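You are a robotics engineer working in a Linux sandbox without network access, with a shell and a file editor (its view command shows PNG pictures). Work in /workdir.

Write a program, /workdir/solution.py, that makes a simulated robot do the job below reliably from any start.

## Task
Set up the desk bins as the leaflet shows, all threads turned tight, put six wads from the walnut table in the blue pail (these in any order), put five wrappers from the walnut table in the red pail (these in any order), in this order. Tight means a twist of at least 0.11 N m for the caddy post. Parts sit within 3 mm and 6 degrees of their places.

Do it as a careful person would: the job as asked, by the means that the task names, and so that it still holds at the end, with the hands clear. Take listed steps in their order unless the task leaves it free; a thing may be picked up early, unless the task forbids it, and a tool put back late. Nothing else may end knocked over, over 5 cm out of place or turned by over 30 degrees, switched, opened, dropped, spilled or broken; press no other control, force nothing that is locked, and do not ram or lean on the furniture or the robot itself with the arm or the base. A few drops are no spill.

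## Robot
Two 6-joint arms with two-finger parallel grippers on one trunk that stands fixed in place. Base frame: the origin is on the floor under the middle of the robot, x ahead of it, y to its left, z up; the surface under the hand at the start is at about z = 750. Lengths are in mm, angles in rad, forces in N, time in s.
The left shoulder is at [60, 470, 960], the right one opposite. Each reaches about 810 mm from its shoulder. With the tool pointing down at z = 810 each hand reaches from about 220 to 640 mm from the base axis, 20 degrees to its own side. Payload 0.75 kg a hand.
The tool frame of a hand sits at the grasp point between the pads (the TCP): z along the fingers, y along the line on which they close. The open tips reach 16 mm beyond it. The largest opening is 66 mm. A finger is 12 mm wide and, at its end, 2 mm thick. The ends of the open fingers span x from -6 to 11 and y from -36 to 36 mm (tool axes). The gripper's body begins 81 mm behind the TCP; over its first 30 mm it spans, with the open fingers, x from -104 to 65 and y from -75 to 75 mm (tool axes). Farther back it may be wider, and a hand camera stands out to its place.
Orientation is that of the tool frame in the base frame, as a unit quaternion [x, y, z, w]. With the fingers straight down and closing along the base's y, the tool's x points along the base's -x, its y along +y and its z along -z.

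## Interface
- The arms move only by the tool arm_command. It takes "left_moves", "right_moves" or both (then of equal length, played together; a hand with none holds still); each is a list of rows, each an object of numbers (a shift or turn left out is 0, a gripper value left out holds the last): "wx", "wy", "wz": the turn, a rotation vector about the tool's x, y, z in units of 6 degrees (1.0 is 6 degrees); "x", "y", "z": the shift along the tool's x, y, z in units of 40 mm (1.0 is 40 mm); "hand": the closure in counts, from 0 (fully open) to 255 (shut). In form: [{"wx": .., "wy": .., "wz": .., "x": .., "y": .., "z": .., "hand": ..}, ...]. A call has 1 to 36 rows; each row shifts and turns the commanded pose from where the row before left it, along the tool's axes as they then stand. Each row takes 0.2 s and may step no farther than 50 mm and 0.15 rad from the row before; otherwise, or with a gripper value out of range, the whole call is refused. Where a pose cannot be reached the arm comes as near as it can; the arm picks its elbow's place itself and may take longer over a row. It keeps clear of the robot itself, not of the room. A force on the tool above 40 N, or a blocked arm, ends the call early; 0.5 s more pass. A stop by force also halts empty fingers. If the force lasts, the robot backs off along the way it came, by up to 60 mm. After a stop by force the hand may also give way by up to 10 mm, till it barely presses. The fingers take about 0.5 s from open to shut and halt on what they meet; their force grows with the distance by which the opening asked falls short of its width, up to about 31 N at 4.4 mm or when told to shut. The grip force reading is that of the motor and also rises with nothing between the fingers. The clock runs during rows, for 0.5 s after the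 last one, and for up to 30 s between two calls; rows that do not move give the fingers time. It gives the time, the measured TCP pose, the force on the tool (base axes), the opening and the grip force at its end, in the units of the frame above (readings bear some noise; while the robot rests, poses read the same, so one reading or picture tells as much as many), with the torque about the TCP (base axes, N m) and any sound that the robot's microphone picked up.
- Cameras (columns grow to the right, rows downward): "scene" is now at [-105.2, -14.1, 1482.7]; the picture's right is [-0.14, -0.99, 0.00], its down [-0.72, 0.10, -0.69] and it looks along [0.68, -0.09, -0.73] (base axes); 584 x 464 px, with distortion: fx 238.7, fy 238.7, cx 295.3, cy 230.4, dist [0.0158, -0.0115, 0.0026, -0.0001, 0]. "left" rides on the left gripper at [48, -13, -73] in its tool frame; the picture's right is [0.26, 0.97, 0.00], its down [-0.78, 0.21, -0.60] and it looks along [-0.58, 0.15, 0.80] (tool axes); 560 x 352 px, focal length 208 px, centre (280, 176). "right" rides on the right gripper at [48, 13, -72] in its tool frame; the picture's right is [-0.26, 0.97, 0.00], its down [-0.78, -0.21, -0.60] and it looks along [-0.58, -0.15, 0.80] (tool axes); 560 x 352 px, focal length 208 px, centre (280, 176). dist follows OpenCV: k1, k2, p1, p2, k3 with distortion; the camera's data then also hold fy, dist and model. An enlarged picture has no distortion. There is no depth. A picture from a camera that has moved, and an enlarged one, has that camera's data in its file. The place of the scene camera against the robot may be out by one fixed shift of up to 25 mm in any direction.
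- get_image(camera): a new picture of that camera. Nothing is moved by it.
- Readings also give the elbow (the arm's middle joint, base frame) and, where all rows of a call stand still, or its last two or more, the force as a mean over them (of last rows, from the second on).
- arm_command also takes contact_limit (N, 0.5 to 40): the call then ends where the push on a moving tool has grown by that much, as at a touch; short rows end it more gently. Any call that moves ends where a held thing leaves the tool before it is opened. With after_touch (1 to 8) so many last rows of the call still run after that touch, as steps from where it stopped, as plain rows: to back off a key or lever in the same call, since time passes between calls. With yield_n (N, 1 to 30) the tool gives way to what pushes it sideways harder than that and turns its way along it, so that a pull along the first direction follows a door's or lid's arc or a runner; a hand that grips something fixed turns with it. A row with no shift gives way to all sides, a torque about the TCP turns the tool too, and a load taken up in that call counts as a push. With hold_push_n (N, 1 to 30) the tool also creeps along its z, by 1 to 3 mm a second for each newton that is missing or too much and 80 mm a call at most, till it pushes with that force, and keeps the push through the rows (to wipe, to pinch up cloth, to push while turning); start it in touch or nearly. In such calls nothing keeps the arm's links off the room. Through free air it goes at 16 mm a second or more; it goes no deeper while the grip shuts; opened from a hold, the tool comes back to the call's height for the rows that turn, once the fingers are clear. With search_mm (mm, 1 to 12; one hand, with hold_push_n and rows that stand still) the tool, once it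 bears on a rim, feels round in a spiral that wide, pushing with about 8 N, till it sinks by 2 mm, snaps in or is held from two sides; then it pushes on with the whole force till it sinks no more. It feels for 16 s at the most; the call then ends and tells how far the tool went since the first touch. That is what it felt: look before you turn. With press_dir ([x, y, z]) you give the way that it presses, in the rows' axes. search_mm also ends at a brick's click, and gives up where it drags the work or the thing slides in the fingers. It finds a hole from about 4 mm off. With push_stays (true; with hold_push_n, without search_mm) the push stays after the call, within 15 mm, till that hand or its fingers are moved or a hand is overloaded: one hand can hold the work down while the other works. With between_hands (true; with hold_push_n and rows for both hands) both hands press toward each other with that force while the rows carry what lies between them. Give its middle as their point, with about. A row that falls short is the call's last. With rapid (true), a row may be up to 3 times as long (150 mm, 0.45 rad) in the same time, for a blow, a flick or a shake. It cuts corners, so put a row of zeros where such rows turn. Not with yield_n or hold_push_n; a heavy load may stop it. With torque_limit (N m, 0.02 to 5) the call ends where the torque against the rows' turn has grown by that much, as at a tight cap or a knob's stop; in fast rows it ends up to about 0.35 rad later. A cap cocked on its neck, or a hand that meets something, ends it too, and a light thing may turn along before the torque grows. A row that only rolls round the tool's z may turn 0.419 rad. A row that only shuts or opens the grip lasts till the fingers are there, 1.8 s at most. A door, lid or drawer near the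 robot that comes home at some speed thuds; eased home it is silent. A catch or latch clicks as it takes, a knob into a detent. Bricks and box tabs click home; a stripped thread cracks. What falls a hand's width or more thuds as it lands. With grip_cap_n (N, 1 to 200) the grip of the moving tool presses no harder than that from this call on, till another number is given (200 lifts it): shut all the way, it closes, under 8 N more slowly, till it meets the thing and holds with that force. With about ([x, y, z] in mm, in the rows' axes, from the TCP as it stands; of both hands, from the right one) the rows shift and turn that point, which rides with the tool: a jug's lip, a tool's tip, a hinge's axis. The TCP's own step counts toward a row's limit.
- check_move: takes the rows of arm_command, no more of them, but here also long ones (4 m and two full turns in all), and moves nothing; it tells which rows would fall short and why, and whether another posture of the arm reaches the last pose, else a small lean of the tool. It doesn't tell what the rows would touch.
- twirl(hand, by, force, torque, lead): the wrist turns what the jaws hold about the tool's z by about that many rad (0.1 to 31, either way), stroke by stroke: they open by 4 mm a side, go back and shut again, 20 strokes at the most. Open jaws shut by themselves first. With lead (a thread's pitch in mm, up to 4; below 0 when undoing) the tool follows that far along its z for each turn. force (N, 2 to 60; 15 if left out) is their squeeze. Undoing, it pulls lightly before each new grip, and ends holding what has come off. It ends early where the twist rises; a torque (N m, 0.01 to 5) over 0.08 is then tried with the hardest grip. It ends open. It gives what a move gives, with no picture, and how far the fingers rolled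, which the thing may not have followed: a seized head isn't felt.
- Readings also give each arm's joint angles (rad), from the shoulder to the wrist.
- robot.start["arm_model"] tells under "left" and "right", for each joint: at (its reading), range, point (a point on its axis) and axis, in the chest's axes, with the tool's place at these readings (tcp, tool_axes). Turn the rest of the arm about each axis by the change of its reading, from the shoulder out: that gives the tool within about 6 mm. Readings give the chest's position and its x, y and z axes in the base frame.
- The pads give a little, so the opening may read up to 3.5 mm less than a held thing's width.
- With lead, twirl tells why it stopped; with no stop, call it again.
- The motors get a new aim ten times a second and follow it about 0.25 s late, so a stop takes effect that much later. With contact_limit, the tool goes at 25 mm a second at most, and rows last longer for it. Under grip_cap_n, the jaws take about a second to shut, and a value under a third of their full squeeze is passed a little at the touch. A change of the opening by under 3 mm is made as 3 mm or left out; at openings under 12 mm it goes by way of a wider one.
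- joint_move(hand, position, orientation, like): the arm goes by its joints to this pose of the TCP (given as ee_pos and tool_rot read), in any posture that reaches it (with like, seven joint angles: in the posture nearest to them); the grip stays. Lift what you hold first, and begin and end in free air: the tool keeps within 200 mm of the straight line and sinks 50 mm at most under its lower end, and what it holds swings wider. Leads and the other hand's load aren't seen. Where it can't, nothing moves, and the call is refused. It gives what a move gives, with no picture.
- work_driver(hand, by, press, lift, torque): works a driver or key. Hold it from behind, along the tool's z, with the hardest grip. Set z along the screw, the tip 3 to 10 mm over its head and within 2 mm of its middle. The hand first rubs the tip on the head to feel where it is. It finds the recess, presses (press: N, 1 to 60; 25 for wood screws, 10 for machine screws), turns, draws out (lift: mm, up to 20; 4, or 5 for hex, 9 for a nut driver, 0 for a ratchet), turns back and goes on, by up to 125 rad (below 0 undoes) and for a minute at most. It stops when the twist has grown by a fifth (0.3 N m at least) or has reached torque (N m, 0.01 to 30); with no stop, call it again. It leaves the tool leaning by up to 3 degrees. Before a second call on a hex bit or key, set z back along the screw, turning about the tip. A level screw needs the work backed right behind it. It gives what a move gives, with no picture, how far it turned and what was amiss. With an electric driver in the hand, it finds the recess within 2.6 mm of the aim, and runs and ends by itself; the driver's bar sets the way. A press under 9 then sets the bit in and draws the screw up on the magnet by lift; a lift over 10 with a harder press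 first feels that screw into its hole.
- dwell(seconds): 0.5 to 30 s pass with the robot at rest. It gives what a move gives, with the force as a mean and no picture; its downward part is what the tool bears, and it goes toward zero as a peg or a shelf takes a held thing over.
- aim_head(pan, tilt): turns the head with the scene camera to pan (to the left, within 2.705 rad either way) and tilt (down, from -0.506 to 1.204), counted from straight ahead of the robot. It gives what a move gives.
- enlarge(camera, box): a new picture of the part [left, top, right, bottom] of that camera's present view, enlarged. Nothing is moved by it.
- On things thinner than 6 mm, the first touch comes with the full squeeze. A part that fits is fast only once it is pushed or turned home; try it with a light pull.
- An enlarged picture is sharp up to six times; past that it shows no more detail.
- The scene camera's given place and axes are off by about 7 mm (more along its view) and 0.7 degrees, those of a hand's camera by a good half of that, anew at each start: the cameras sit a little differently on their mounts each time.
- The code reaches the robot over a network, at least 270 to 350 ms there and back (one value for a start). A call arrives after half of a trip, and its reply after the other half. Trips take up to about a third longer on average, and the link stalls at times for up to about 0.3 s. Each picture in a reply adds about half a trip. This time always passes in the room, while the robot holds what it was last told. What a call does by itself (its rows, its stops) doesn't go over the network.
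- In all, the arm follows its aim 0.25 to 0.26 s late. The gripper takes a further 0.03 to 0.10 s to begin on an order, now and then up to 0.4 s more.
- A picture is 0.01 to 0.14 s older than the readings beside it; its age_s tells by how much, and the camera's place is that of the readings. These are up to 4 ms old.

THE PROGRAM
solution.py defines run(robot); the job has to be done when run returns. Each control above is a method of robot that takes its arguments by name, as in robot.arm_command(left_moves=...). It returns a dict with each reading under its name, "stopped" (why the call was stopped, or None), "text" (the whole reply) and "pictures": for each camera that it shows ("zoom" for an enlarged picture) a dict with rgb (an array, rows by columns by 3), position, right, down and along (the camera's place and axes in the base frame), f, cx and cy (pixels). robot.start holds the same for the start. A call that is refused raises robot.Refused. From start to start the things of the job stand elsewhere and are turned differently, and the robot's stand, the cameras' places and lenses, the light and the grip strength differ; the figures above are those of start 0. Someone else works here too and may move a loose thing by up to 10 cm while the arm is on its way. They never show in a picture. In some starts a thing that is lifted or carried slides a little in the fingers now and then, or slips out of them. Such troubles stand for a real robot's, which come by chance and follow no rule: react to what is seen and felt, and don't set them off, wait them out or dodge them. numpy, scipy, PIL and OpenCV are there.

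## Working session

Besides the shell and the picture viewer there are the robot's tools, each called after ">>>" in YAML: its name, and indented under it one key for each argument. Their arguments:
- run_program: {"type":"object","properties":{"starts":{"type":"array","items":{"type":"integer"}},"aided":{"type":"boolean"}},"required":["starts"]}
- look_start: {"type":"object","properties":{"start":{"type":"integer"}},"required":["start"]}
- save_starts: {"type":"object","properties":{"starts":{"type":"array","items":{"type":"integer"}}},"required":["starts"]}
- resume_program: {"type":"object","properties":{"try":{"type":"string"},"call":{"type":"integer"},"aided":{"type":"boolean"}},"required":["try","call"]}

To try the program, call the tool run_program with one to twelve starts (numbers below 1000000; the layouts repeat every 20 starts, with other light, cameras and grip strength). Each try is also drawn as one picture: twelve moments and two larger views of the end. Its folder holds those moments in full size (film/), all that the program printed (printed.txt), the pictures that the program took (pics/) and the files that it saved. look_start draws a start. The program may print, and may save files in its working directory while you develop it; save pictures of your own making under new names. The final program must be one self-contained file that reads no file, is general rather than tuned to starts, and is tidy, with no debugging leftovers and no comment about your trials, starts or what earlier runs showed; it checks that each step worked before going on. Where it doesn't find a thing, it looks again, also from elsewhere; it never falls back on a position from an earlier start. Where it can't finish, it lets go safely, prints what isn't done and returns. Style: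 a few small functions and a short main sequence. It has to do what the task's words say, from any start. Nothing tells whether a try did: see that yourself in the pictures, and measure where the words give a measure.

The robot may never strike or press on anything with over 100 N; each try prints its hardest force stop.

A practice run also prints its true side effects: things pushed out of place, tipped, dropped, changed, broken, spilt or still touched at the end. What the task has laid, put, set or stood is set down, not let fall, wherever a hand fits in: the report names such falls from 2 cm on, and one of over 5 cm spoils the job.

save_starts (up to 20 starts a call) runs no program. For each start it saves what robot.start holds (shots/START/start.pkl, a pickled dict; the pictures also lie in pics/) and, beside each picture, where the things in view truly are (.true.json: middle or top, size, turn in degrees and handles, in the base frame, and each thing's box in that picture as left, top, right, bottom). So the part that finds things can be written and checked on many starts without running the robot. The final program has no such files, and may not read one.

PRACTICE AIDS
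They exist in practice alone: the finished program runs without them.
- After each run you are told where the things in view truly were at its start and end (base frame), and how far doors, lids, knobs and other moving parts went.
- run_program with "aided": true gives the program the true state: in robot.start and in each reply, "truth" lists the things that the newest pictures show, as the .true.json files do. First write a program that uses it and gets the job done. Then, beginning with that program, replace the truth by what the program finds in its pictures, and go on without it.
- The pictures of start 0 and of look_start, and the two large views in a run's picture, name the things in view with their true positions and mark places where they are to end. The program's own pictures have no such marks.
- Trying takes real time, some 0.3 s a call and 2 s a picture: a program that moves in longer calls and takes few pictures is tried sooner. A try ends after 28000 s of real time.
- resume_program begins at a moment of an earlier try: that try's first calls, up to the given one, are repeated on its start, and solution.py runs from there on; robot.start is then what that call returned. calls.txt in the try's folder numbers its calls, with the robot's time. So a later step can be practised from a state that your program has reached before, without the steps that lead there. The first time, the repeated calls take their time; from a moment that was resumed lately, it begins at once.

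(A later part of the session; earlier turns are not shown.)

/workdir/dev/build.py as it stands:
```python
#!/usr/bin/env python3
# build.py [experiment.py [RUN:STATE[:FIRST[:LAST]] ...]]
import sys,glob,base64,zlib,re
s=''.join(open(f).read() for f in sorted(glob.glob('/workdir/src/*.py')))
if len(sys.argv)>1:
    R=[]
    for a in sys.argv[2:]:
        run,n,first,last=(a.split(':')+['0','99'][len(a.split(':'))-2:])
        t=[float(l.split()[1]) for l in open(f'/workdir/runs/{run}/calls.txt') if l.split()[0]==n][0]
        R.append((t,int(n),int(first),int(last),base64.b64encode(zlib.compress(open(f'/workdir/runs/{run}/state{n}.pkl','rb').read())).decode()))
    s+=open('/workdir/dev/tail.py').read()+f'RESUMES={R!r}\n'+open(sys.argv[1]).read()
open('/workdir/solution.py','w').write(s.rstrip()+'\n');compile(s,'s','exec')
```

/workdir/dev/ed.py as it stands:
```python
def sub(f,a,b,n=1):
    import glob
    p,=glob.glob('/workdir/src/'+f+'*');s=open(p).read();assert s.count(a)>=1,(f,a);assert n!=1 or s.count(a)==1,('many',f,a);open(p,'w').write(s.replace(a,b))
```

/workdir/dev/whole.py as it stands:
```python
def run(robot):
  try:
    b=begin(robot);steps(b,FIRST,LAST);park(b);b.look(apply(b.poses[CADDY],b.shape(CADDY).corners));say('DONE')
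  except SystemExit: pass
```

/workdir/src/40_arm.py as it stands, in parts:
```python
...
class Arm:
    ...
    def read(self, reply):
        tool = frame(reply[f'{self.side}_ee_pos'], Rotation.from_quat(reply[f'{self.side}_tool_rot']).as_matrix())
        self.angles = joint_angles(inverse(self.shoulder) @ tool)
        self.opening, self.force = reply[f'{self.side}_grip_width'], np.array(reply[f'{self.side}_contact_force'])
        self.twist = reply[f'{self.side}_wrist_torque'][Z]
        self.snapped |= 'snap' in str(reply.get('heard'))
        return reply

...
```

View /tmp/m.png

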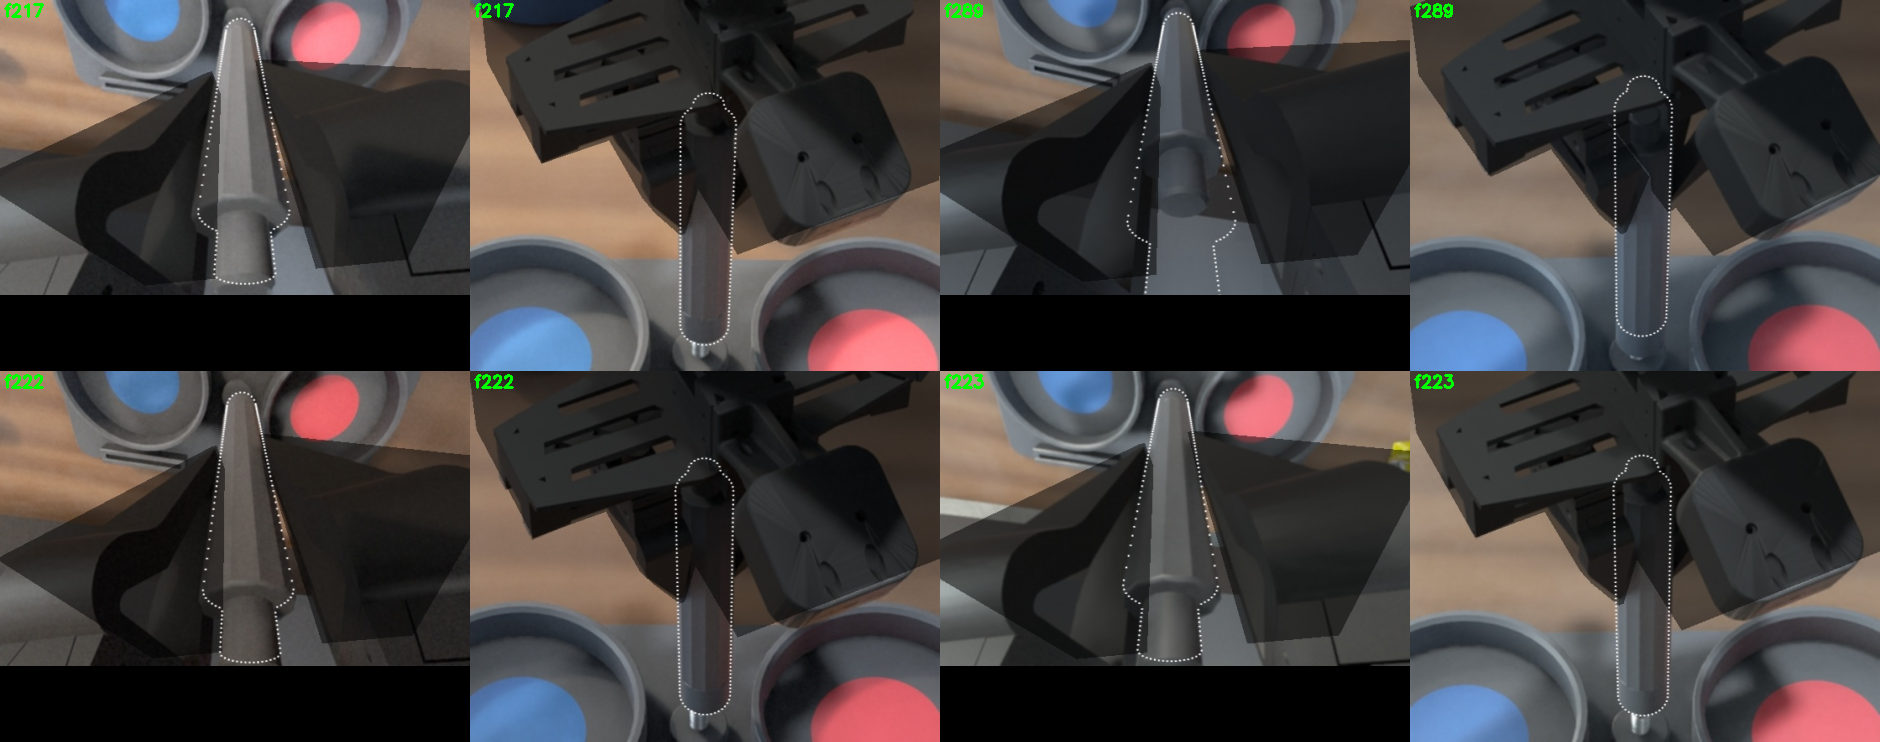

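```bash
cd /workdir && wc -l src/* && cat /tmp/t.py && grep -n "SLIP" src/*
```

```text
    99 src/10_geometry.py
   134 src/20_shapes.py
   313 src/30_vision.py
   274 src/40_arm.py
   142 src/50_bench.py
   221 src/60_routes.py
   362 src/70_handling.py
    66 src/72_raking.py
    94 src/75_caddy.py
   307 src/80_steps.py
    97 src/85_litter.py
    79 src/90_main.py
  2188 total
exec(open('/workdir/dev/pdata.py').read())
from multiprocessing import Pool
def job(a):
    run,b,ns,res=a;out=[];arm=b.right;arm.load=S.POST;lp=None
    for k,n in enumerate(ns):
        try: V,guess=views(run,n)
        except Exception as e: continue
        if len(V)<2: continue
        tool=V[0].pose@S.inverse(S.nudged(arm.mount,arm.error[11:]))
        if lp is None: arm.load_pose=lp=S.inverse(tool)@guess
        arm.angles=arm.angles_for(tool);arm.look=lambda c:V[0];b.look=lambda c:V[1]
        S.fit=S._fit
        p0,s0=S._fit([(v,S.in_any_colour(S.replace(S.POST,sunk=0.))) for v in V],tool@arm.load_pose,S.IN_HAND,(4,3,2,1.2))
        try: S.locate_load(b,arm)
        except S.Trouble as e: out.append(f'{run} {n} {e}');continue
        d=S.change_between(np.eye(4),arm.load_pose@S.inverse(lp))/[1,1,1,S.DEG,S.DEG,S.DEG]
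        if S.distance(p0,tool@arm.load_pose)>.01 or s0<.66: out.append(f"{run} {n} {res[k][0] if k<len(res) else '-'} now {s0:.2f} -> {d[:5]} foot {(tool@arm.load_pose-p0)[:3,3]}")
    return out
np.set_printoptions(formatter={'float':lambda x:f'{x:.1f}'})
L=list(posts(['07','08','09']));print(len(L))
with Pool(2) as P:
    for o in P.map(job,L):
        if o: print(*o,sep='\n')
src/70_handling.py:4:IN_HAND, SLIPPED = np.array([4, 4, 4, 0.006, 0.006, 0.006]), np.array([1.5, 1.5, 4, 0.02, 0.02, 0.02])
src/70_handling.py:6:SLIPS = (slide(z=np.arange(-5, 21, 5))[:, None] @ spin(Y, np.array([0, -4, 4, -8, 8, -12, 12, -18, 18]) * DEG)).reshape(-1, 4, 4)
src/70_handling.py:242:        moves, spread, reaches = SLIPS, SLIPPED, (4, 3, 2, 1.2)
```

```bash
cd /workdir && cat src/70_handling.py
```

```text
# ---------------------------------------------------------------- taking and setting down

STAND_OFF, HEADROOM = 65.0, 40.0  # room for the hand to draw back where it takes a thing, and where it puts it
IN_HAND, SLIPPED = np.array([4, 4, 4, 0.006, 0.006, 0.006]), np.array([1.5, 1.5, 4, 0.02, 0.02, 0.02])
SWIVELS, TIPS = spin(Y, np.array([0, -12, 12, -25, 25]) * DEG), spin(X, np.array([-18, 18, -32, 32]) * DEG)
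SLIPS = (slide(z=np.arange(-5, 21, 5))[:, None] @ spin(Y, np.array([0, -4, 4, -8, 8, -12, 12, -18, 18]) * DEG)).reshape(-1, 4, 4)
LEANS, UPRIGHT = np.arange(-60, 61, 10) * DEG, np.zeros(1)
ALL_ROUND, ACROSS = np.arange(0, 360, 15) * DEG, np.arange(-30, 31, 10) * DEG
MID_PAD = slide(x=-2.3)  # a curved wall turns in the fingers unless it meets the pads in their middle


@dataclass(eq=False)
class Grips:
    """Poses of the tool in a part's frame, the opening to come with, the widths that mean a hold, and each pose's drawback."""
    poses: np.ndarray
    opening: float
    widths: tuple
    drawbacks: np.ndarray = 0.0
    sweep: bool = False
    margin: float = 3.0

    @property
    def costs(self):
        return self.drawbacks + 1.5 * np.arccos(np.clip(-self.poses[:, 2, 2], -1, 1)) ** 2

    def upright(self):
        return Grips(self.poses[self.poses[:, 2, 2] < -0.99], self.opening, self.widths)


def from_above(places, leans=LEANS):
    """Tool poses at these places that close along their y, either way round, and lean about it."""
    return (np.reshape(places, (-1, 1, 1, 4, 4)) @ DOWN @ spin(Z, np.array([[0], [np.pi]])) @ spin(Y, leans)).reshape(-1, 4, 4)


def all_round(radius, z, slope=0.0):
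    return spin(Z, ALL_ROUND) @ slide(0, radius, z) @ spin(X, -slope)


def resting(poses, opening, height):
    """The tool poses, raised till the lower fingertip is at this height."""
    tips = apply(poses, block((-3.5, 8), (-opening / 2 - 2, opening / 2 + 2), (16,)))
    return slide(z=height - tips[..., 2].min(1)) @ poses


def litter_grips(turns, leans):
    turn, offset = block(turns, (-5, 0, 5)).T
    poses = resting(from_above(slide(offset) @ spin(Z, turn), leans), 66, 2.5)
    return Grips(poses, 66, (12, 58), np.repeat(0.8 * turn ** 2 + abs(offset) / 30, 2 * len(leans)), sweep=True)


def sign_grips(side):
    """By an upper corner, with the hand leaning far out to that side and its camera low."""
    poses = slide(25 * side, 0, 41) @ spin(Z, np.pi * (side > 0)) @ DOWN @ spin(Y, np.array([-52, -56, -60]) * DEG)
    return Grips(poses, 13, (1.5, 7), np.array([1, 0, 0]), margin=0)


GRIPS = {'pail': Grips(from_above(all_round(56.2, 113, 4.4 * DEG)) @ MID_PAD, 30, (0.3, 10)),
         'ring': Grips(resting(from_above(all_round(57.6, 0)), 0, 3), 34, (5, 16)),
         'knob': Grips(from_above(all_round(0, 24)[:12], LEANS[1:-1]), 62, (33, 43)),
         'post': Grips(from_above(all_round(0, 92)[:12], LEANS[2:-2]), 46, (17, 25)),
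         'sign': sign_grips(1),
         'wad': litter_grips(np.arange(-90, 76, 15) * DEG, LEANS),
         'wrapper': litter_grips(ACROSS, UPRIGHT)}
ASLANT = litter_grips(ACROSS, LEANS)  # a last resort, as leaning fingers have a poor hold of a wrapper


def grips_of(part):
    return BY_ONE_WALL if part is CADDY else GRIPS[part.name.split()[-1]]


def merits(bench, arm, part, place, grips, wanted, room=HEADROOM):
    """How well each wanted grip serves with the part at this place; minus infinity where it does not."""
    merit = np.full(len(grips.poses), -np.inf)
    rows = np.flatnonzero(wanted)
    angles = arm.angles_for(place @ grips.poses[rows, None] @ slide(z=[0, -25, -room]))
    free = leeway(angles).min(1) * (np.ptp(angles, axis=1).max(1) < 1)
    rows, angles, free = rows[free > 0.02], angles[free > 0.02], free[free > 0.02]
    gaps = bench.room({part: place}).clearance(arm, angles, grips.opening, enough=12).reshape(-1, 3).min(1)
    merit[rows] = np.where(gaps > grips.margin, gaps / 12 + 2 * np.minimum(free, 0.3), -np.inf)
    return merit


def choose(bench, part, grips, arms, places=None, start=None):
    """The best arm, grip and place for taking the part from where it is, or from start, to one of the places; or None."""
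    options = []
    for arm in arms:
        merit = merits(bench, arm, part, bench.poses[part] if start is None else start, grips, np.ones(len(grips.poses)), STAND_OFF)
        merit += bench.vary(0.15, len(merit)) - grips.costs
        best = np.isfinite(merit) & (merit >= np.sort(merit)[-min(len(merit), 400 // len([0] if places is None else places) + 20)])
        for place in [None] if places is None else places:
            total = merit if place is None else merit + merits(bench, arm, part, place, grips, best)
            options.append((total.max(), arm, grips.poses[total.argmax()], place))
    merit, *choice = max(options, key=lambda option: option[0])
    return choice if np.isfinite(merit) else None


def choose_along(bench, part, grips, track):
    """The best arm and grip for leading the part along a track of poses; or None."""
    options = []
    for arm in bench.arms:
        jumps = abs(np.diff(arm.angles_for(track[:, None] @ grips.poses), axis=0)).max((0, 2))
        merit = np.where(jumps < 0.6, bench.vary(0.15, len(jumps)) - grips.costs, -np.inf)
        for place in track:
            merit += 2 * merits(bench, arm, part, place, grips, np.isfinite(merit), STAND_OFF) / len(track)
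        options.append((merit.max(), arm, grips.poses[merit.argmax()]))
    merit, *choice = max(options, key=lambda option: option[0])
    return choice if np.isfinite(merit) else None


def measure_litter(bench, arm, piece):
    """The pose of a piece of litter by the hand's camera, or None; what was taken for a second piece at that spot is forgotten."""
    guess, span = bench.poses[piece], np.array([-75, 75])
    table_map = TableMap(arm.look(apply(guess, circle(70, 10))), guess[0, 3] + span, guess[1, 3] + span, bench.kit())
    found = [pose for name, pose in table_map.litter(bench.leaflet) if name == piece.name]
    if not found:
        bench.decoys.append(guess)
        return None
    pose = min(found, key=lambda pose: distance(pose, guess))
    for other in bench.litter('wad', 'wrapper'):
        if other is not piece and distance(bench.poses[other], pose) < 30:
            del bench.poses[other]
    return on_table(*pose[:2, 3], yaw_of(guess) + (piece.name == 'wrapper') * wrap(2 * (yaw_of(pose) - yaw_of(guess))) / 2)


def examine(bench, arm, part):
    """Measures a part with the hand's camera; tells whether it was where it had been thought to be."""
    guess = bench.poses[part]
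    if part.name in ('wad', 'wrapper'):
        pose = measure_litter(bench, arm, part)
    else:
        view, shape = arm.look(apply(guess, part.corners * [1.2, 1.2, 1])), bench.shape(part)
        if part in SIGNS:  # the hand's camera sees it edge on, and tells only how far ahead it is
            pose = match(bench.look(apply(guess, circle(60, 20))), shape, guess)
            pose = pose if pose is None else fit([(view, shape)], pose, AHEAD, (6, 3, 1.5))[0]
        else:
            pose = match(view, in_any_colour(shape) if bench.failures % 4 == 3 and part is not CADDY else shape, guess)
    if pose is None:
        if part is not CADDY:
            del bench.poses[part]
        raise Trouble(f'the {part.name} is no longer where it was')
    bench.poses[part] = pose
    return distance(pose, guess) < 15 and abs(wrap(yaw_of(pose) - yaw_of(guess))) < 20 * DEG


def sweep_up(arm):
    """Shuts the fingers gently with their tips on the table, to catch a thing that is widest at its foot."""
    step = arm.angles_for(slide(z=-2) @ arm.pose) - arm.angles
    for _ in range(10):
        if arm.force[Z] < 5.5:
            arm.send([arm.aim + step])
    arm.grip(0, grip_cap_n=12)
    arm.relax()


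def approach(bench, arm, part, grip):
    """Brings the open hand before the part and looks at it; gives False if it has moved and must be thought over."""
    park(bench, but=arm)
    arm.grip(66)
    travel(bench, arm, arm.angles_for(bench.poses[part] @ grip @ slide(z=-STAND_OFF)))
    return examine(bench, arm, part)


def close_in(bench, arm, part, grips, grip):
    """Brings the fingers round the part and shuts them; gives False if it has moved."""
    if not approach(bench, arm, part, grip) or leeway(arm.angles_for(bench.poses[part] @ grip)) < 0:
        return False
    tool = bench.poses[part] @ grip
    arm.grip(grips.opening)
    arm.go(tool @ slide(z=-28))
    arm.settle(tool @ slide(z=-28), 3.5 if grips.sweep else 1.5)
    arm.go(tool, 8, contact_limit=10)
    if np.linalg.norm(change_between(arm.pose, tool)[:3]) > (13 if grips.sweep else 7):
        arm.go(tool @ slide(z=-STAND_OFF))
        raise Trouble(f'the fingers met something on their way to the {part.name}')
    if grips.sweep:
        sweep_up(arm)
    arm.load, arm.load_pose = part, inverse(arm.pose) @ bench.poses.pop(part)
    arm.grip(0, grip_cap_n=20 if grips.sweep else 200)
    if not grips.widths[0] < arm.opening < grips.widths[1]:
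        release(bench, arm, grips.opening)
        raise Trouble(f'the fingers missed the {part.name}')
    return True


def take(bench, arm, part, grips, grip):
    if not close_in(bench, arm, part, grips, grip):
        return False
    start = arm.pose
    stopped = arm.go(slide(z=15) @ start, 6)
    if stopped or arm.opening < grips.widths[0]:
        if stopped:
            arm.go(start, 6, contact_limit=8)
        release(bench, arm, grips.opening)
        raise Trouble(f'the {part.name} did not come up')
    if part.sunk:
        arm.go(slide(z=part.sunk + 15) @ start, 10)
    return True


def between(start, end, count=12):
    return np.array([nudged(start, share * change_between(start, end)) for share in np.linspace(0, 1, count)])


def lead_to(bench, part, grips, goal):
    """Slides the part to the goal without lifting it; gives False if no grip serves all the way."""
    choice = choose_along(bench, part, grips, between(bench.poses[part], goal))
    if choice and close_in(bench, choice[0], part, grips, choice[1]):
        arm = choice[0]
        arm.follow(arm.angles_for(between(arm.pose @ arm.load_pose, goal) @ inverse(arm.load_pose)), 12)
        if part is CADDY:
            arm.insist(holding(arm, goal))
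        release(bench, arm, grips.opening)
        bench.poses[part] = goal
    return bool(choice)


def release(bench, arm, opening):
    """Lets go of the load where it is and backs out."""
    arm.relax()
    bench.poses[arm.load], arm.load = arm.pose @ arm.load_pose, None
    arm.back_out(opening)


def strain(arm, pose):
    """How unlikely it is that the load has come to this pose: it swivels between the pads more readily than it slides or tips."""
    moved = change_between(np.eye(4), inverse(arm.pose) @ pose @ inverse(arm.load_pose))
    return 0.05 + np.linalg.norm(moved[:3]) / 120 + 0.7 * np.hypot(moved[3], moved[5]) + 0.15 * abs(moved[4])


def locate_load(bench, arm, sunk=0.0):
    """Measures how the part lies in the hand, with the hand's camera and the scene camera together."""
    part, guess = replace(arm.load, sunk=sunk), arm.pose @ arm.load_pose
    corners = apply(guess, part.corners * 1.2)
    if arm.load in (KNOB, POST):  # their gloss takes on other colours
        part = in_any_colour(part)
    sights = [(arm.look(corners), part)]
    if arm.load is not KNOB:  # which the hand hides from the scene camera
        sights.append((bench.look(corners), part))
    pose, share = fit(sights, guess, IN_HAND, (4, 3, 2, 1.2))
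    moves, spread, reaches = [*SWIVELS, *TIPS] if arm.load in RINGS else SWIVELS, FREE, (12, 8, 4, 2, 1.2)
    if arm.load is POST:  # dark among dark things, it is found only from a close guess
        moves, spread, reaches = SLIPS, SLIPPED, (4, 3, 2, 1.2)
    for move in moves if share < 0.8 else ():
        other, better = fit(sights, arm.pose @ move @ arm.load_pose, spread, reaches)
        merit = max(better - strain(arm, other), min(better - 0.2, 0.4) * (arm.load in RINGS))
        if merit > share:
            pose, share = other, merit
    if share < 0.35:
        raise Trouble(f'the {part.name} is not seen in the hand')
    arm.load_pose = inverse(arm.pose) @ pose


def holding(arm, place, above=0.0):
    """The tool's pose that has the load so far above a place."""
    return slide(z=above) @ place @ inverse(arm.load_pose)


def set_down(bench, arm, place):
    opening = grips_of(arm.load).opening
    travel(bench, arm, arm.angles_for(holding(arm, place, 22)))
    if arm.load in LOOSE:
        with contextlib.suppress(Trouble):
            locate_load(bench, arm)
        arm.go(holding(arm, place, 12))
    arm.go(holding(arm, place, -1.5 if arm.load in LOOSE else 7), 8, contact_limit=8)
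    release(bench, arm, opening)


def free_spots(bench, part, near, keep_out=None):
    """Bare places on the table for the part, the nearest to a point first."""
    spots = bench.map.bare_spots(min(part.radius + 12, 70))
    points = np.insert(spots, 2, TABLE + 10, axis=1)[:, None]
    spots = spots[bench.room({part: None}).gaps(points, 120, 0)[:, 0] > part.radius + 22]
    spots = spots[(spots[:, 0] > PLATFORM_X + part.radius + 25) & (spots[:, 0] < 700)]
    if keep_out is not None:
        spots = spots[depth_in(keep_out, spots) < -part.radius]
    return spots[np.argsort(np.linalg.norm(spots - near, axis=1))]


def shift_to(bench, part, spots, suits):
    """Moves the part to the first of the spots where it can be put so that it suits; gives False if there is none."""
    start, grips, refused = bench.poses[part], replace(grips_of(part), opening=max(grips_of(part).opening, 44)), []
    arms = [arm for arm in bench.arms if choose(bench, part, grips, [arm])]
    for spot in spots if arms else ():
        if len(refused) < 25 and all(np.linalg.norm(spot - other) > 35 for other in refused):
            places = [place for place in on_table(*spot, yaw_of(start) + ALL_ROUND[::3]) if suits(place)]
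            choice = choose(bench, part, grips, arms, places) if places else None
            if choice:
                arm, grip, place = choice
                if take(bench, arm, part, grips, grip):
                    set_down(bench, arm, place)
                return True
            refused.append(spot)
    return False


def stays_clear(room, track, points):
    """Tells whether these points, led along a track of poses, keep off all things or come no nearer to them."""
    gaps = room.gaps(apply(track, points), table=0).min(1)
    return gaps.min() > min(gaps[0] - 2, 8)


def in_easy_reach(arm, spots, farthest=540):
    away = np.linalg.norm(spots - arm.shoulder[:2, 3], axis=1)
    return (away > 270) & (away < farthest)


def pick_for(bench, part, grips, arm, places=None):
    """Takes the part with a grip that serves for one of the places, setting it down on the way if need be."""
    for _ in range(5):
        if arm.load is part:
            return
        if part not in bench.poses:
            look_for(bench, part)
        choice = choose(bench, part, grips, [arm], places)
        if choice:
            take(bench, arm, part, grips, choice[1])
            continue
        for farthest in () if part.sunk else (540, 600, 660, 700):
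            spots = free_spots(bench, part, bench.poses[part][:2, 3])
            spots = spots[in_easy_reach(arm, spots, farthest)]
            if shift_to(bench, part, spots, lambda place: choose(bench, part, grips, [arm], places, place)):
                break
        else:
            raise Trouble(f'there is no way to take the {part.name}')
    raise Trouble(f'the {part.name} could not be taken')


def best_place(bench, arm, places):
    """The place that is best to reach with the load as it is held."""
    grip = Grips(inverse(arm.load_pose)[None], grips_of(arm.load).opening, ())
    return max(places, key=lambda place: max(merits(bench, arm, arm.load, place, grip, [True])[0], -9)
               - 0.2 * abs(arm.angles_for(holding(arm, place)) - arm.angles).max())


def put_aside(bench, arm):
    """Sets the load down on a free spot."""
    travel(bench, arm, arm.home)
    bench.survey()
    spots = free_spots(bench, arm.load, arm.pose[:2, 3])
    spots = spots[in_easy_reach(arm, spots, 620)]
    places = [place for spot in spots[::1 + len(spots) // 8] for place in on_table(*spot, ALL_ROUND[::3])]
    if not places:
        raise Trouble(f'there is no room for the {arm.load.name}')
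    set_down(bench, arm, best_place(bench, arm, places))


def hand_over(bench, giver, taker, grips, meeting, place):
    """The taker takes the giver's load in the air, with a grip that serves for the place."""
    part = giver.load
    travel(bench, giver, giver.angles_for(holding(giver, meeting)))
    locate_load(bench, giver)
    giver.go(holding(giver, meeting))
    giver.settle(holding(giver, meeting), 1.5)
    bench.poses[part] = giver.pose @ giver.load_pose
    choice = choose(bench, part, grips, [taker], place[None])
    if not (choice and close_in(bench, taker, part, grips, choice[1])):
        raise Trouble(f'the {part.name} cannot be handed over')
    release(bench, giver, grips.opening)
    del bench.poses[part]
```

```bash
cd /workdir && cat src/80_steps.py src/90_main.py
```

```text
# ---------------------------------------------------------------- the leaflet's steps

SEARCH = np.array([(0, 0), (0, 0), (-1.3, 0), (1.3, 0), (0, -1.5), (0, 1.5)])
STROKE, TIP, STUD = 2.85, 8 * DEG, 10.5
PAIL_IN_WELL = replace(GRIPS['pail'].upright(), widths=(0.3, 16))
TIGHT, AMPLY_TIGHT = 0.16, 0.24  # N m; both leave room for the error of the reading


def seat(bench, part):
    return bench.poses[CADDY] @ SEATS[part]


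def any_way_round(place):
    return place @ spin(Z, ALL_ROUND[::2])


def height_above(arm, place):
    """How far the highest point of the load's foot is above its place."""
    off = change_between(place, arm.pose @ arm.load_pose)
    return off[Z] + arm.load.radius * np.hypot(*off[3:5])


def see_past_load(bench, arm, part):
    """A part's pose as both cameras show it past the loaded hand."""
    guess, shape = bench.poses[part], bench.shape(part)
    views = arm.look(apply(guess, shape.corners)), bench.look(apply(guess, shape.corners))
    for view in views:
        view.hidden |= cv2.dilate(view.silhouette(arm.load, arm.pose @ arm.load_pose), disc(7))
    pose, share = fit([(view, shape) for view in views], guess, ON_TABLE)
    if share < 0.45:
        raise Trouble(f'the {part.name} is no longer where it was')
    return pose


def check_caddy(bench, arm):
    """Looks where the caddy is; gives how it has moved."""
    before = bench.poses[CADDY]
    bench.place_caddy(see_past_load(bench, arm, CADDY))
    return bench.poses[CADDY] @ inverse(before)


def clear_of_knob(bench, place):
    return slide(y=0.15 * (place - seat(bench, POST))[1, 3]) @ place


def lift_off(bench, arm, place, above):
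    arm.go(holding(arm, place, above), 6)
    arm.go(holding(arm, clear_of_knob(bench, place), above + 10), 6)


def measure_up(bench, arm, place, above):
    """Brings the load over its place on the caddy and measures both; gives that place as it is now seen."""
    park(bench)
    travel(bench, arm, arm.angles_for(holding(arm, clear_of_knob(bench, place), above)))
    locate_load(bench, arm)
    if arm.load in RINGS and abs(arm.load_pose[Y, Z]) > 0.25:
        raise Trouble(f'the {arm.load.name} has tipped in the fingers')
    place = check_caddy(bench, arm) @ place
    for pail, ring in RING_OF.items():
        if arm.load is ring:  # a pail has play in its well
            place = slide(*(see_past_load(bench, arm, pail) - place)[:2, 3]) @ place
    return place


def push_down(arm, place, above, force):
    """Lowers the load to so far above its place and then bears on it."""
    arm.go(holding(arm, place, above), 4)
    arm.follow([arm.angles_for(holding(arm, place, above))], 5, push=force)


def is_down(bench, arm, place, height):
    """Tells whether the load is over its place and less than so far above it; all but the post may swivel in the fingers."""
    if arm.load is not POST:
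        locate_load(bench, arm, hidden_foot(arm.load))
    return height_above(arm, place) < height and distance(arm.pose @ arm.load_pose, place) < 6


def put_in(bench, arm, place, mouth):
    """Brings the load past the mouth of its seat, which is so far above its place; gives the place where it has gone in.

    Where it bears on the rim, the next try makes up for the miss that was seen; later ones also try round about.
    """
    lead = np.zeros(2)
    for shift in SEARCH[:4] if arm.load in RINGS else SEARCH:
        place = measure_up(bench, arm, place, mouth + 16)
        goal = slide(*shift + bench.vary(0.5, 2)) @ place
        aim = slide(*lead) @ goal
        arm.go(holding(arm, aim, mouth + 6))
        arm.settle(holding(arm, aim, mouth + 6))
        push_down(arm, aim, mouth - 5.5, 2)
        if is_down(bench, arm, goal, mouth - 1.5):
            return goal
        lead = np.clip(lead + 0.7 * (goal - arm.pose @ arm.load_pose)[:2, 3], -3, 3)
        lift_off(bench, arm, aim, mouth + 6)
    raise Trouble(f'the {arm.load.name} does not go into its place')


def hook_in(bench, arm, place, mouth, offsets=(-3.3, 2.5)):
    """Puts the load's held end in first, as a tipped edge finds its way; then draws that end to its stop and levels the load.

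    The offsets toward the held end are those at which it enters and to which it is drawn.
    """
    to_hand = unit(inverse(arm.load_pose)[:3, 3] * [1, 1, 0])
    tipped = nudged(slide(z=arm.load.radius * TIP), np.r_[0, 0, 0, TIP * np.cross([0, 0, 1], to_hand)])
    entry, drawn = slide(*offsets[0] * to_hand) @ tipped, slide(*offsets[1] * to_hand)
    place = put_in(bench, arm, place @ entry, mouth) @ inverse(entry)
    arm.go(holding(arm, place @ drawn @ tipped, mouth - 6), 3)
    arm.go(holding(arm, place @ drawn, mouth - 6), 3)
    return place


def snap_home(arm, tool):
    """Bears down from this pose ever harder; tells whether a snap was heard."""
    for force in (12, 18, 24, 30, 35):
        if arm.snapped or arm.follow([arm.angles_for(tool)], 5, push=force):
            break
    arm.relax()
    return arm.snapped


def let_go(bench, arm):
    bench.mounted.add(arm.load)
    release(bench, arm, grips_of(arm.load).opening)


def mount(bench, part, put):
    """Puts a part in its seat, and looks whether it has stayed there."""
    if part not in bench.mounted:
        put(bench, part)
    look_round(bench)
    place = seat(bench, part)
    pose, share = fit([(bench.look(apply(place, part.corners)), bench.shape(part))], place, ON_TABLE)
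    if share < 0.35 or distance(pose, place) > 7:
        bench.mounted.remove(part)
        raise Trouble(f'the {part.name} has not stayed in its seat')


def stand_in(bench, arm, places, mouth, enter=put_in):
    """Puts the load in its seat and lets go once it is seen to be down."""
    place = enter(bench, arm, best_place(bench, arm, places), mouth)
    push_down(arm, place, 1, 0)
    if not is_down(bench, arm, place, 9):
        lift_off(bench, arm, place, mouth + 8)
        raise Trouble(f'the {arm.load.name} does not go all the way down')
    let_go(bench, arm)


def shift_grip(arm):
    arm.relax()
    arm.grip(36)
    arm.roll(-STROKE, 0.4)
    if arm.grip(0) < GRIPS['post'].widths[0]:
        arm.load = None
        arm.back_out(66)
        raise Trouble('the fingers have lost the post')


def tighten(arm, friction):
    """Turns on in small steps while it bears down, so that the caddy stays; gives the highest twist that has lasted."""
    arm.go(slide(z=-1) @ arm.pose, 4, push=8)
    twists, lasting = [0, 0, 0], 0
    while len(twists) < 23 and lasting < AMPLY_TIGHT:
        arm.roll(arm.aim[5] + 0.04, 0.04)
        twists.append(arm.twist - friction)
        lasting = max(lasting, np.mean(twists[-4:]))
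    arm.relax()
    return lasting


def screw_tight(arm):
    """Turns the load clockwise, stroke by stroke, till the twist is well above that of the wrist's own friction."""
    friction = []
    for _ in range(20):
        arm.go(slide(z=-1) @ arm.pose, 4, push=4)  # lest the thread lift the caddy and take it along
        if not arm.roll(STROKE, 0.3, torque_limit=0.06):
            friction.append(arm.twist)
        else:
            if arm.angles[5] > STROKE - 1.3:
                shift_grip(arm)
            if tighten(arm, max(np.median(friction or 0.08), 0)) > TIGHT:
                return
        if arm.angles[5] > STROKE - 0.5:
            shift_grip(arm)
    raise Trouble('the post does not come tight')


def arm_to_mount(bench, part):
    """The arm that holds the part, or is nearer to its seat, or to the part itself where that hardly differs."""
    return min(bench.arms, key=lambda arm: -1 if arm.load is part else distance(arm.shoulder, seat(bench, part))
               + 0.15 * distance(arm.shoulder, bench.poses.get(part, seat(bench, part))))


def start_thread(bench, arm):
    """Puts the post on its stud, brings the hand into line with it, and feels whether the first half turn goes freely."""
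    places = seat(bench, POST) @ spin(Z, np.arange(0, 360, 5) * DEG)
    put_in(bench, arm, places[abs(arm.angles_for(holding(arm, places))[:, 5] + STROKE - 0.2).argmin()], STUD)
    start, swivel = arm.aim[5], spin(Y, -arm.load_pose[X, Z])
    arm.go(slide(z=-1) @ arm.pose @ swivel, 4, push=4)
    arm.load_pose = inverse(swivel) @ arm.load_pose
    if arm.roll(0, 0.3, torque_limit=0.08):
        arm.roll(start - 0.2, 0.3)
        arm.go(slide(z=20) @ arm.pose, 6)
        raise Trouble('the post jams on its stud')
    bench.mounted.add(POST)


def screw_post(bench):
    arm, grips = bench.right, GRIPS['post'].upright()
    if POST not in bench.mounted:
        pick_for(bench, POST, grips, arm, any_way_round(seat(bench, POST)))
        start_thread(bench, arm)
    elif arm.load is not POST:
        choice = choose(bench, POST, grips, [arm])
        if not (choice and close_in(bench, arm, POST, grips, choice[1])):
            raise Trouble('the post cannot be taken again')
    screw_tight(arm)
    let_go(bench, arm)


def snap_knob(bench, knob):
    arm, places = arm_to_mount(bench, knob), any_way_round(seat(bench, knob))
    pick_for(bench, knob, GRIPS['knob'], arm, places)
    arm.snapped = False
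    place = put_in(bench, arm, best_place(bench, arm, places), 12)
    if not snap_home(arm, holding(arm, place)):
        lift_off(bench, arm, place, 15)
        raise Trouble('the knob does not snap home')
    let_go(bench, arm)


def sight_owl(bench, pail):
    """Measures a pail's pose with its yaw; an owl that does not show is taken to be on the far side."""
    view = bench.look(apply(bench.poses[pail], pail.corners))
    pose, share = fit([(view, bench.shape(pail))], bench.poses[pail], ON_TABLE)
    if share < 0.5:
        raise Trouble(f'the {pail.name} is no longer where it was')
    owl = find_owl(view, pose)
    bench.poses[pail] = pose @ spin(Z, np.pi / 2 - yaw_of(pose)) if owl is None else owl
    return owl is not None


def stand_pail(bench, pail):
    arm, grips, places = arm_to_mount(bench, pail), GRIPS['pail'], any_way_round(seat(bench, pail))
    if pail in bench.poses and sight_owl(bench, pail) and choose(bench, pail, grips, [arm], places[:1]):
        places = places[:1]
    pick_for(bench, pail, grips, arm, places)
    stand_in(bench, arm, places, WELL_TOP - PLATE)


def face_front(bench, pail, slack):
    """Turns the pail in its well till its owl looks to the front."""
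    for _ in range(8):
        park(bench)
        seen = sight_owl(bench, pail)
        turn = wrap(yaw_of(seat(bench, pail)) - yaw_of(bench.poses[pail])) if seen else 90 * DEG
        if abs(turn) < slack:
            return
        slack = 2.5 * DEG
        for share in (1, 0.5):
            if lead_to(bench, pail, PAIL_IN_WELL, bench.poses[pail] @ spin(Z, share * turn)):
                break
    raise Trouble(f"the {pail.name}'s owl does not come to the front")


def owls_to_front(bench, slack):
    for pail in PAILS:
        face_front(bench, pail, slack)


def lay_ring(bench, ring):
    arm, places = arm_to_mount(bench, ring), any_way_round(seat(bench, ring))
    pick_for(bench, ring, GRIPS['ring'], arm, places)
    hook_in(bench, arm, best_place(bench, arm, places), 12, (0, -6))
    let_go(bench, arm)


def press_ring(bench, ring):
    """The open fingers go into the ring as a cone, so that they push it straight down."""
    arm = arm_to_mount(bench, ring)
    tools = seat(bench, ring) @ from_above(all_round(0, -3)[:12], UPRIGHT)
    angles = arm.angles_for(tools)
    gaps = bench.room(dict.fromkeys((ring, *PAILS))).clearance(arm, angles, 66, enough=15)
    tool = tools[np.argmax(gaps / 15 + np.minimum(leeway(angles), 0.3) - 0.05 * abs(angles[:, 5] - arm.angles[5]))]
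    arm.grip(66)
    travel(bench, arm, arm.angles_for(tool @ slide(z=-45)))
    examine(bench, arm, ring)
    tool = bench.poses[ring] @ inverse(seat(bench, ring)) @ tool
    arm.snapped = False
    arm.go(tool, 6)
    snapped = snap_home(arm, tool)
    arm.grip(45)
    arm.go(tool @ slide(z=-50))
    if not snapped:
        raise Trouble(f'the {ring.name} does not snap home')


def slot_sign(bench, sign):
    """The right hand takes it from the rack; the left one puts the blue sign in, as only it has room there."""
    arm, place = bench.left if sign is BLUE_SIGN else bench.right, seat(bench, sign) @ slide(y=-1.3)
    meeting = seat(bench, POST) @ slide(0, -70, 205)
    if arm.load is not sign:
        pick_for(bench, sign, GRIPS['sign'], bench.right, (meeting if arm is bench.left else place)[None])
    if arm.load is not sign:
        hand_over(bench, bench.right, arm, sign_grips(-1), meeting, place)
    stand_in(bench, arm, [place], SLOT_TOP - PLATE, hook_in)


# ---------------------------------------------------------------- the job

TRIES = 12
SETBACKS = (Trouble, LookupError, ValueError, cv2.error)  # the latter three where a thing or a picture is not as expected


def recover(bench):
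    """Feels what the hands still hold, takes them aside and looks at the table anew.

    A part that has failed twice in the same grip is set down, to be taken afresh; so is a ring at once, as it tips in the fingers.
    """
    for arm in bench.arms:
        if arm.load and arm.grip(0) < grips_of(arm.load).widths[0]:
            arm.load = None
        if arm.load not in (None, CADDY, *bench.mounted):
            travel(bench, arm, arm.home)
    look_round(bench)
    for arm in bench.arms:
        if arm.load not in (None, CADDY, *bench.mounted) and not arm.load.sunk and (bench.failures % 3 == 2 or arm.load in RINGS):
            put_aside(bench, arm)


def attempt(bench, step, *arguments):
    for bench.failures in range(TRIES):
        try:
            if bench.failures and bench.map:
                recover(bench)
            return step(bench, *arguments)
        except (*SETBACKS, bench.robot.Refused) as trouble:
            last = trouble
    raise Trouble(last)


def withdraw(bench):
    """Sets down what the hands still hold and takes them clear."""
    for arm in bench.arms:
        with contextlib.suppress(*SETBACKS, bench.robot.Refused):
            if arm.load is CADDY or arm.load in bench.mounted:
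                release(bench, arm, grips_of(arm.load).opening)
            elif arm.load:
                put_aside(bench, arm)
    with contextlib.suppress(*SETBACKS, bench.robot.Refused):
        park(bench)


STEPS = (('find the things', get_ready),
         ('calibrate the arms', calibrate_arms, 4, 60),
         ('bring the caddy within reach', fetch_caddy, 1),
         ('calibrate the arms finely', calibrate_arms, 9, 40),
         ('screw the post tight', screw_post),
         ('set the caddy straight', fetch_caddy, 2),
         ('snap the knob on', mount, KNOB, snap_knob),
         ('put the blue pail in', mount, BLUE_PAIL, stand_pail),
         ('put the red pail in', mount, RED_PAIL, stand_pail),
         ('turn the owls to the front', owls_to_front, 2.5 * DEG),
         ('lay the yellow ring on', mount, YELLOW_RING, lay_ring),
         ('snap the yellow ring home', press_ring, YELLOW_RING),
         ('lay the green ring on', mount, GREEN_RING, lay_ring),
         ('snap the green ring home', press_ring, GREEN_RING),
         ('check the owls', owls_to_front, 3.5 * DEG),
         ('put the red sign in', mount, RED_SIGN, slot_sign),
         ('put the blue sign in', mount, BLUE_SIGN, slot_sign),
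         ('check the owls again', owls_to_front, 4 * DEG),
         *((f'put wad {k + 1} in the blue pail', bin_piece, 'wad', BLUE_PAIL) for k in range(6)),
         ('check for stray wads', bin_strays, 'wad', BLUE_PAIL),
         *((f'put wrapper {k + 1} in the red pail', bin_piece, 'wrapper', RED_PAIL) for k in range(5)),
         ('check for stray wrappers', bin_strays, 'wrapper', RED_PAIL),
         ('check the owls a last time', owls_to_front, 4 * DEG))


def run(robot):
    bench = Bench(robot)
    for number, (_, step, *arguments) in enumerate(STEPS):
        try:
            attempt(bench, step, *arguments)
        except Trouble as trouble:
            print(f'Stopped, as {trouble}. Not done:', '; '.join(name for name, *_ in STEPS[number:]))
            break
    withdraw(bench)
```

```bash
cd /workdir && python3 - <<'E'
exec(open('dev/ed.py').read())
sub('70','np.arange(-5, 21, 5)','np.arange(0, 21, 5)')
E
python3 dev/build.py dev/whole.py && time python3 /tmp/t.py
```

```text
92
070_start70 289 F now 0.74 -> [-0.9 -0.2 13.8 -0.0 0.8] foot [0.1 0.4 -17.6]
070_start70 315 T now 0.69 -> [-2.7 0.2 10.3 -0.7 4.6] foot [7.1 0.4 1.0]
070_start79 221 T now 0.78 -> [-0.5 0.6 -0.8 0.7 -0.3] foot [-0.1 0.1 0.2]
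079_start100 223 T now 0.58 -> [4.6 0.4 1.7 0.1 -3.2] foot [-1.5 -0.2 1.3]
079_start103 249 F now 0.64 -> [-2.6 -0.4 0.6 -0.5 0.1] foot [0.0 0.0 -0.0]
079_start103 258 T now 0.68 -> [-0.3 -0.3 0.0 -0.9 -3.6] foot [-2.4 -0.7 2.5]
079_start105 284 T now 0.79 -> [0.2 0.9 -0.4 -0.6 0.7] foot [0.5 0.2 3.0]
079_start99 217 T now 0.58 -> [-1.8 1.4 3.7 -0.4 0.4] foot [0.0 0.0 -0.0]
081_start113 226 T now 0.76 -> [-1.7 0.5 0.1 -0.0 1.4] foot [0.0 0.3 2.1]
081_start116 246 T now 0.61 -> [2.0 -0.3 0.6 -0.5 -2.6] foot [-1.5 -0.6 1.4]
081_start121 310 T now 0.65 -> [1.8 0.2 -2.2 -0.9 -0.2] foot [0.0 -0.0 -0.0]
081_start124 317 T now 0.78 -> [-0.0 0.2 -0.0 0.4 -1.3] foot [-0.6 -0.2 0.5]
082_start119 222 T now 0.55 -> [-3.3 0.5 5.0 -1.4 2.9] foot [2.4 -0.2 -3.1]
090_start159 266 F now 0.58 -> [0.4 -0.6 9.5 -0.0 0.2] foot [4.9 0.0 -7.4]
090_start159 344 F now 0.51 -> [-8.8 -2.1 15.0 -1.6 -0.4] foot [0.0 0.0 0.0]
090_start159 356 F now 0.57 -> [-9.7 -2.8 16.7 -2.7 -0.7] foot [-0.0 -0.0 -0.0]
090_start159 368 F now 0.47 -> [-11.1 -2.9 18.6 -1.7 -8.5] foot [-10.3 -1.1 1.7]
090_start159 379 F now 0.51 -> [-8.4 -2.1 21.4 -0.8 -13.8] foot [-3.6 -1.1 -4.5]
090_start159 390 T now 0.66 -> [-10.0 -1.7 22.1 0.1 -21.0] foot [-14.5 -0.9 7.2]
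090_start163 247 T now 0.70 -> [1.1 1.6 0.7 0.3 -0.5] foot [0.4 0.0 0.5]
real	0m25.675s
user	0m41.588s
sys	0m0.322s
```

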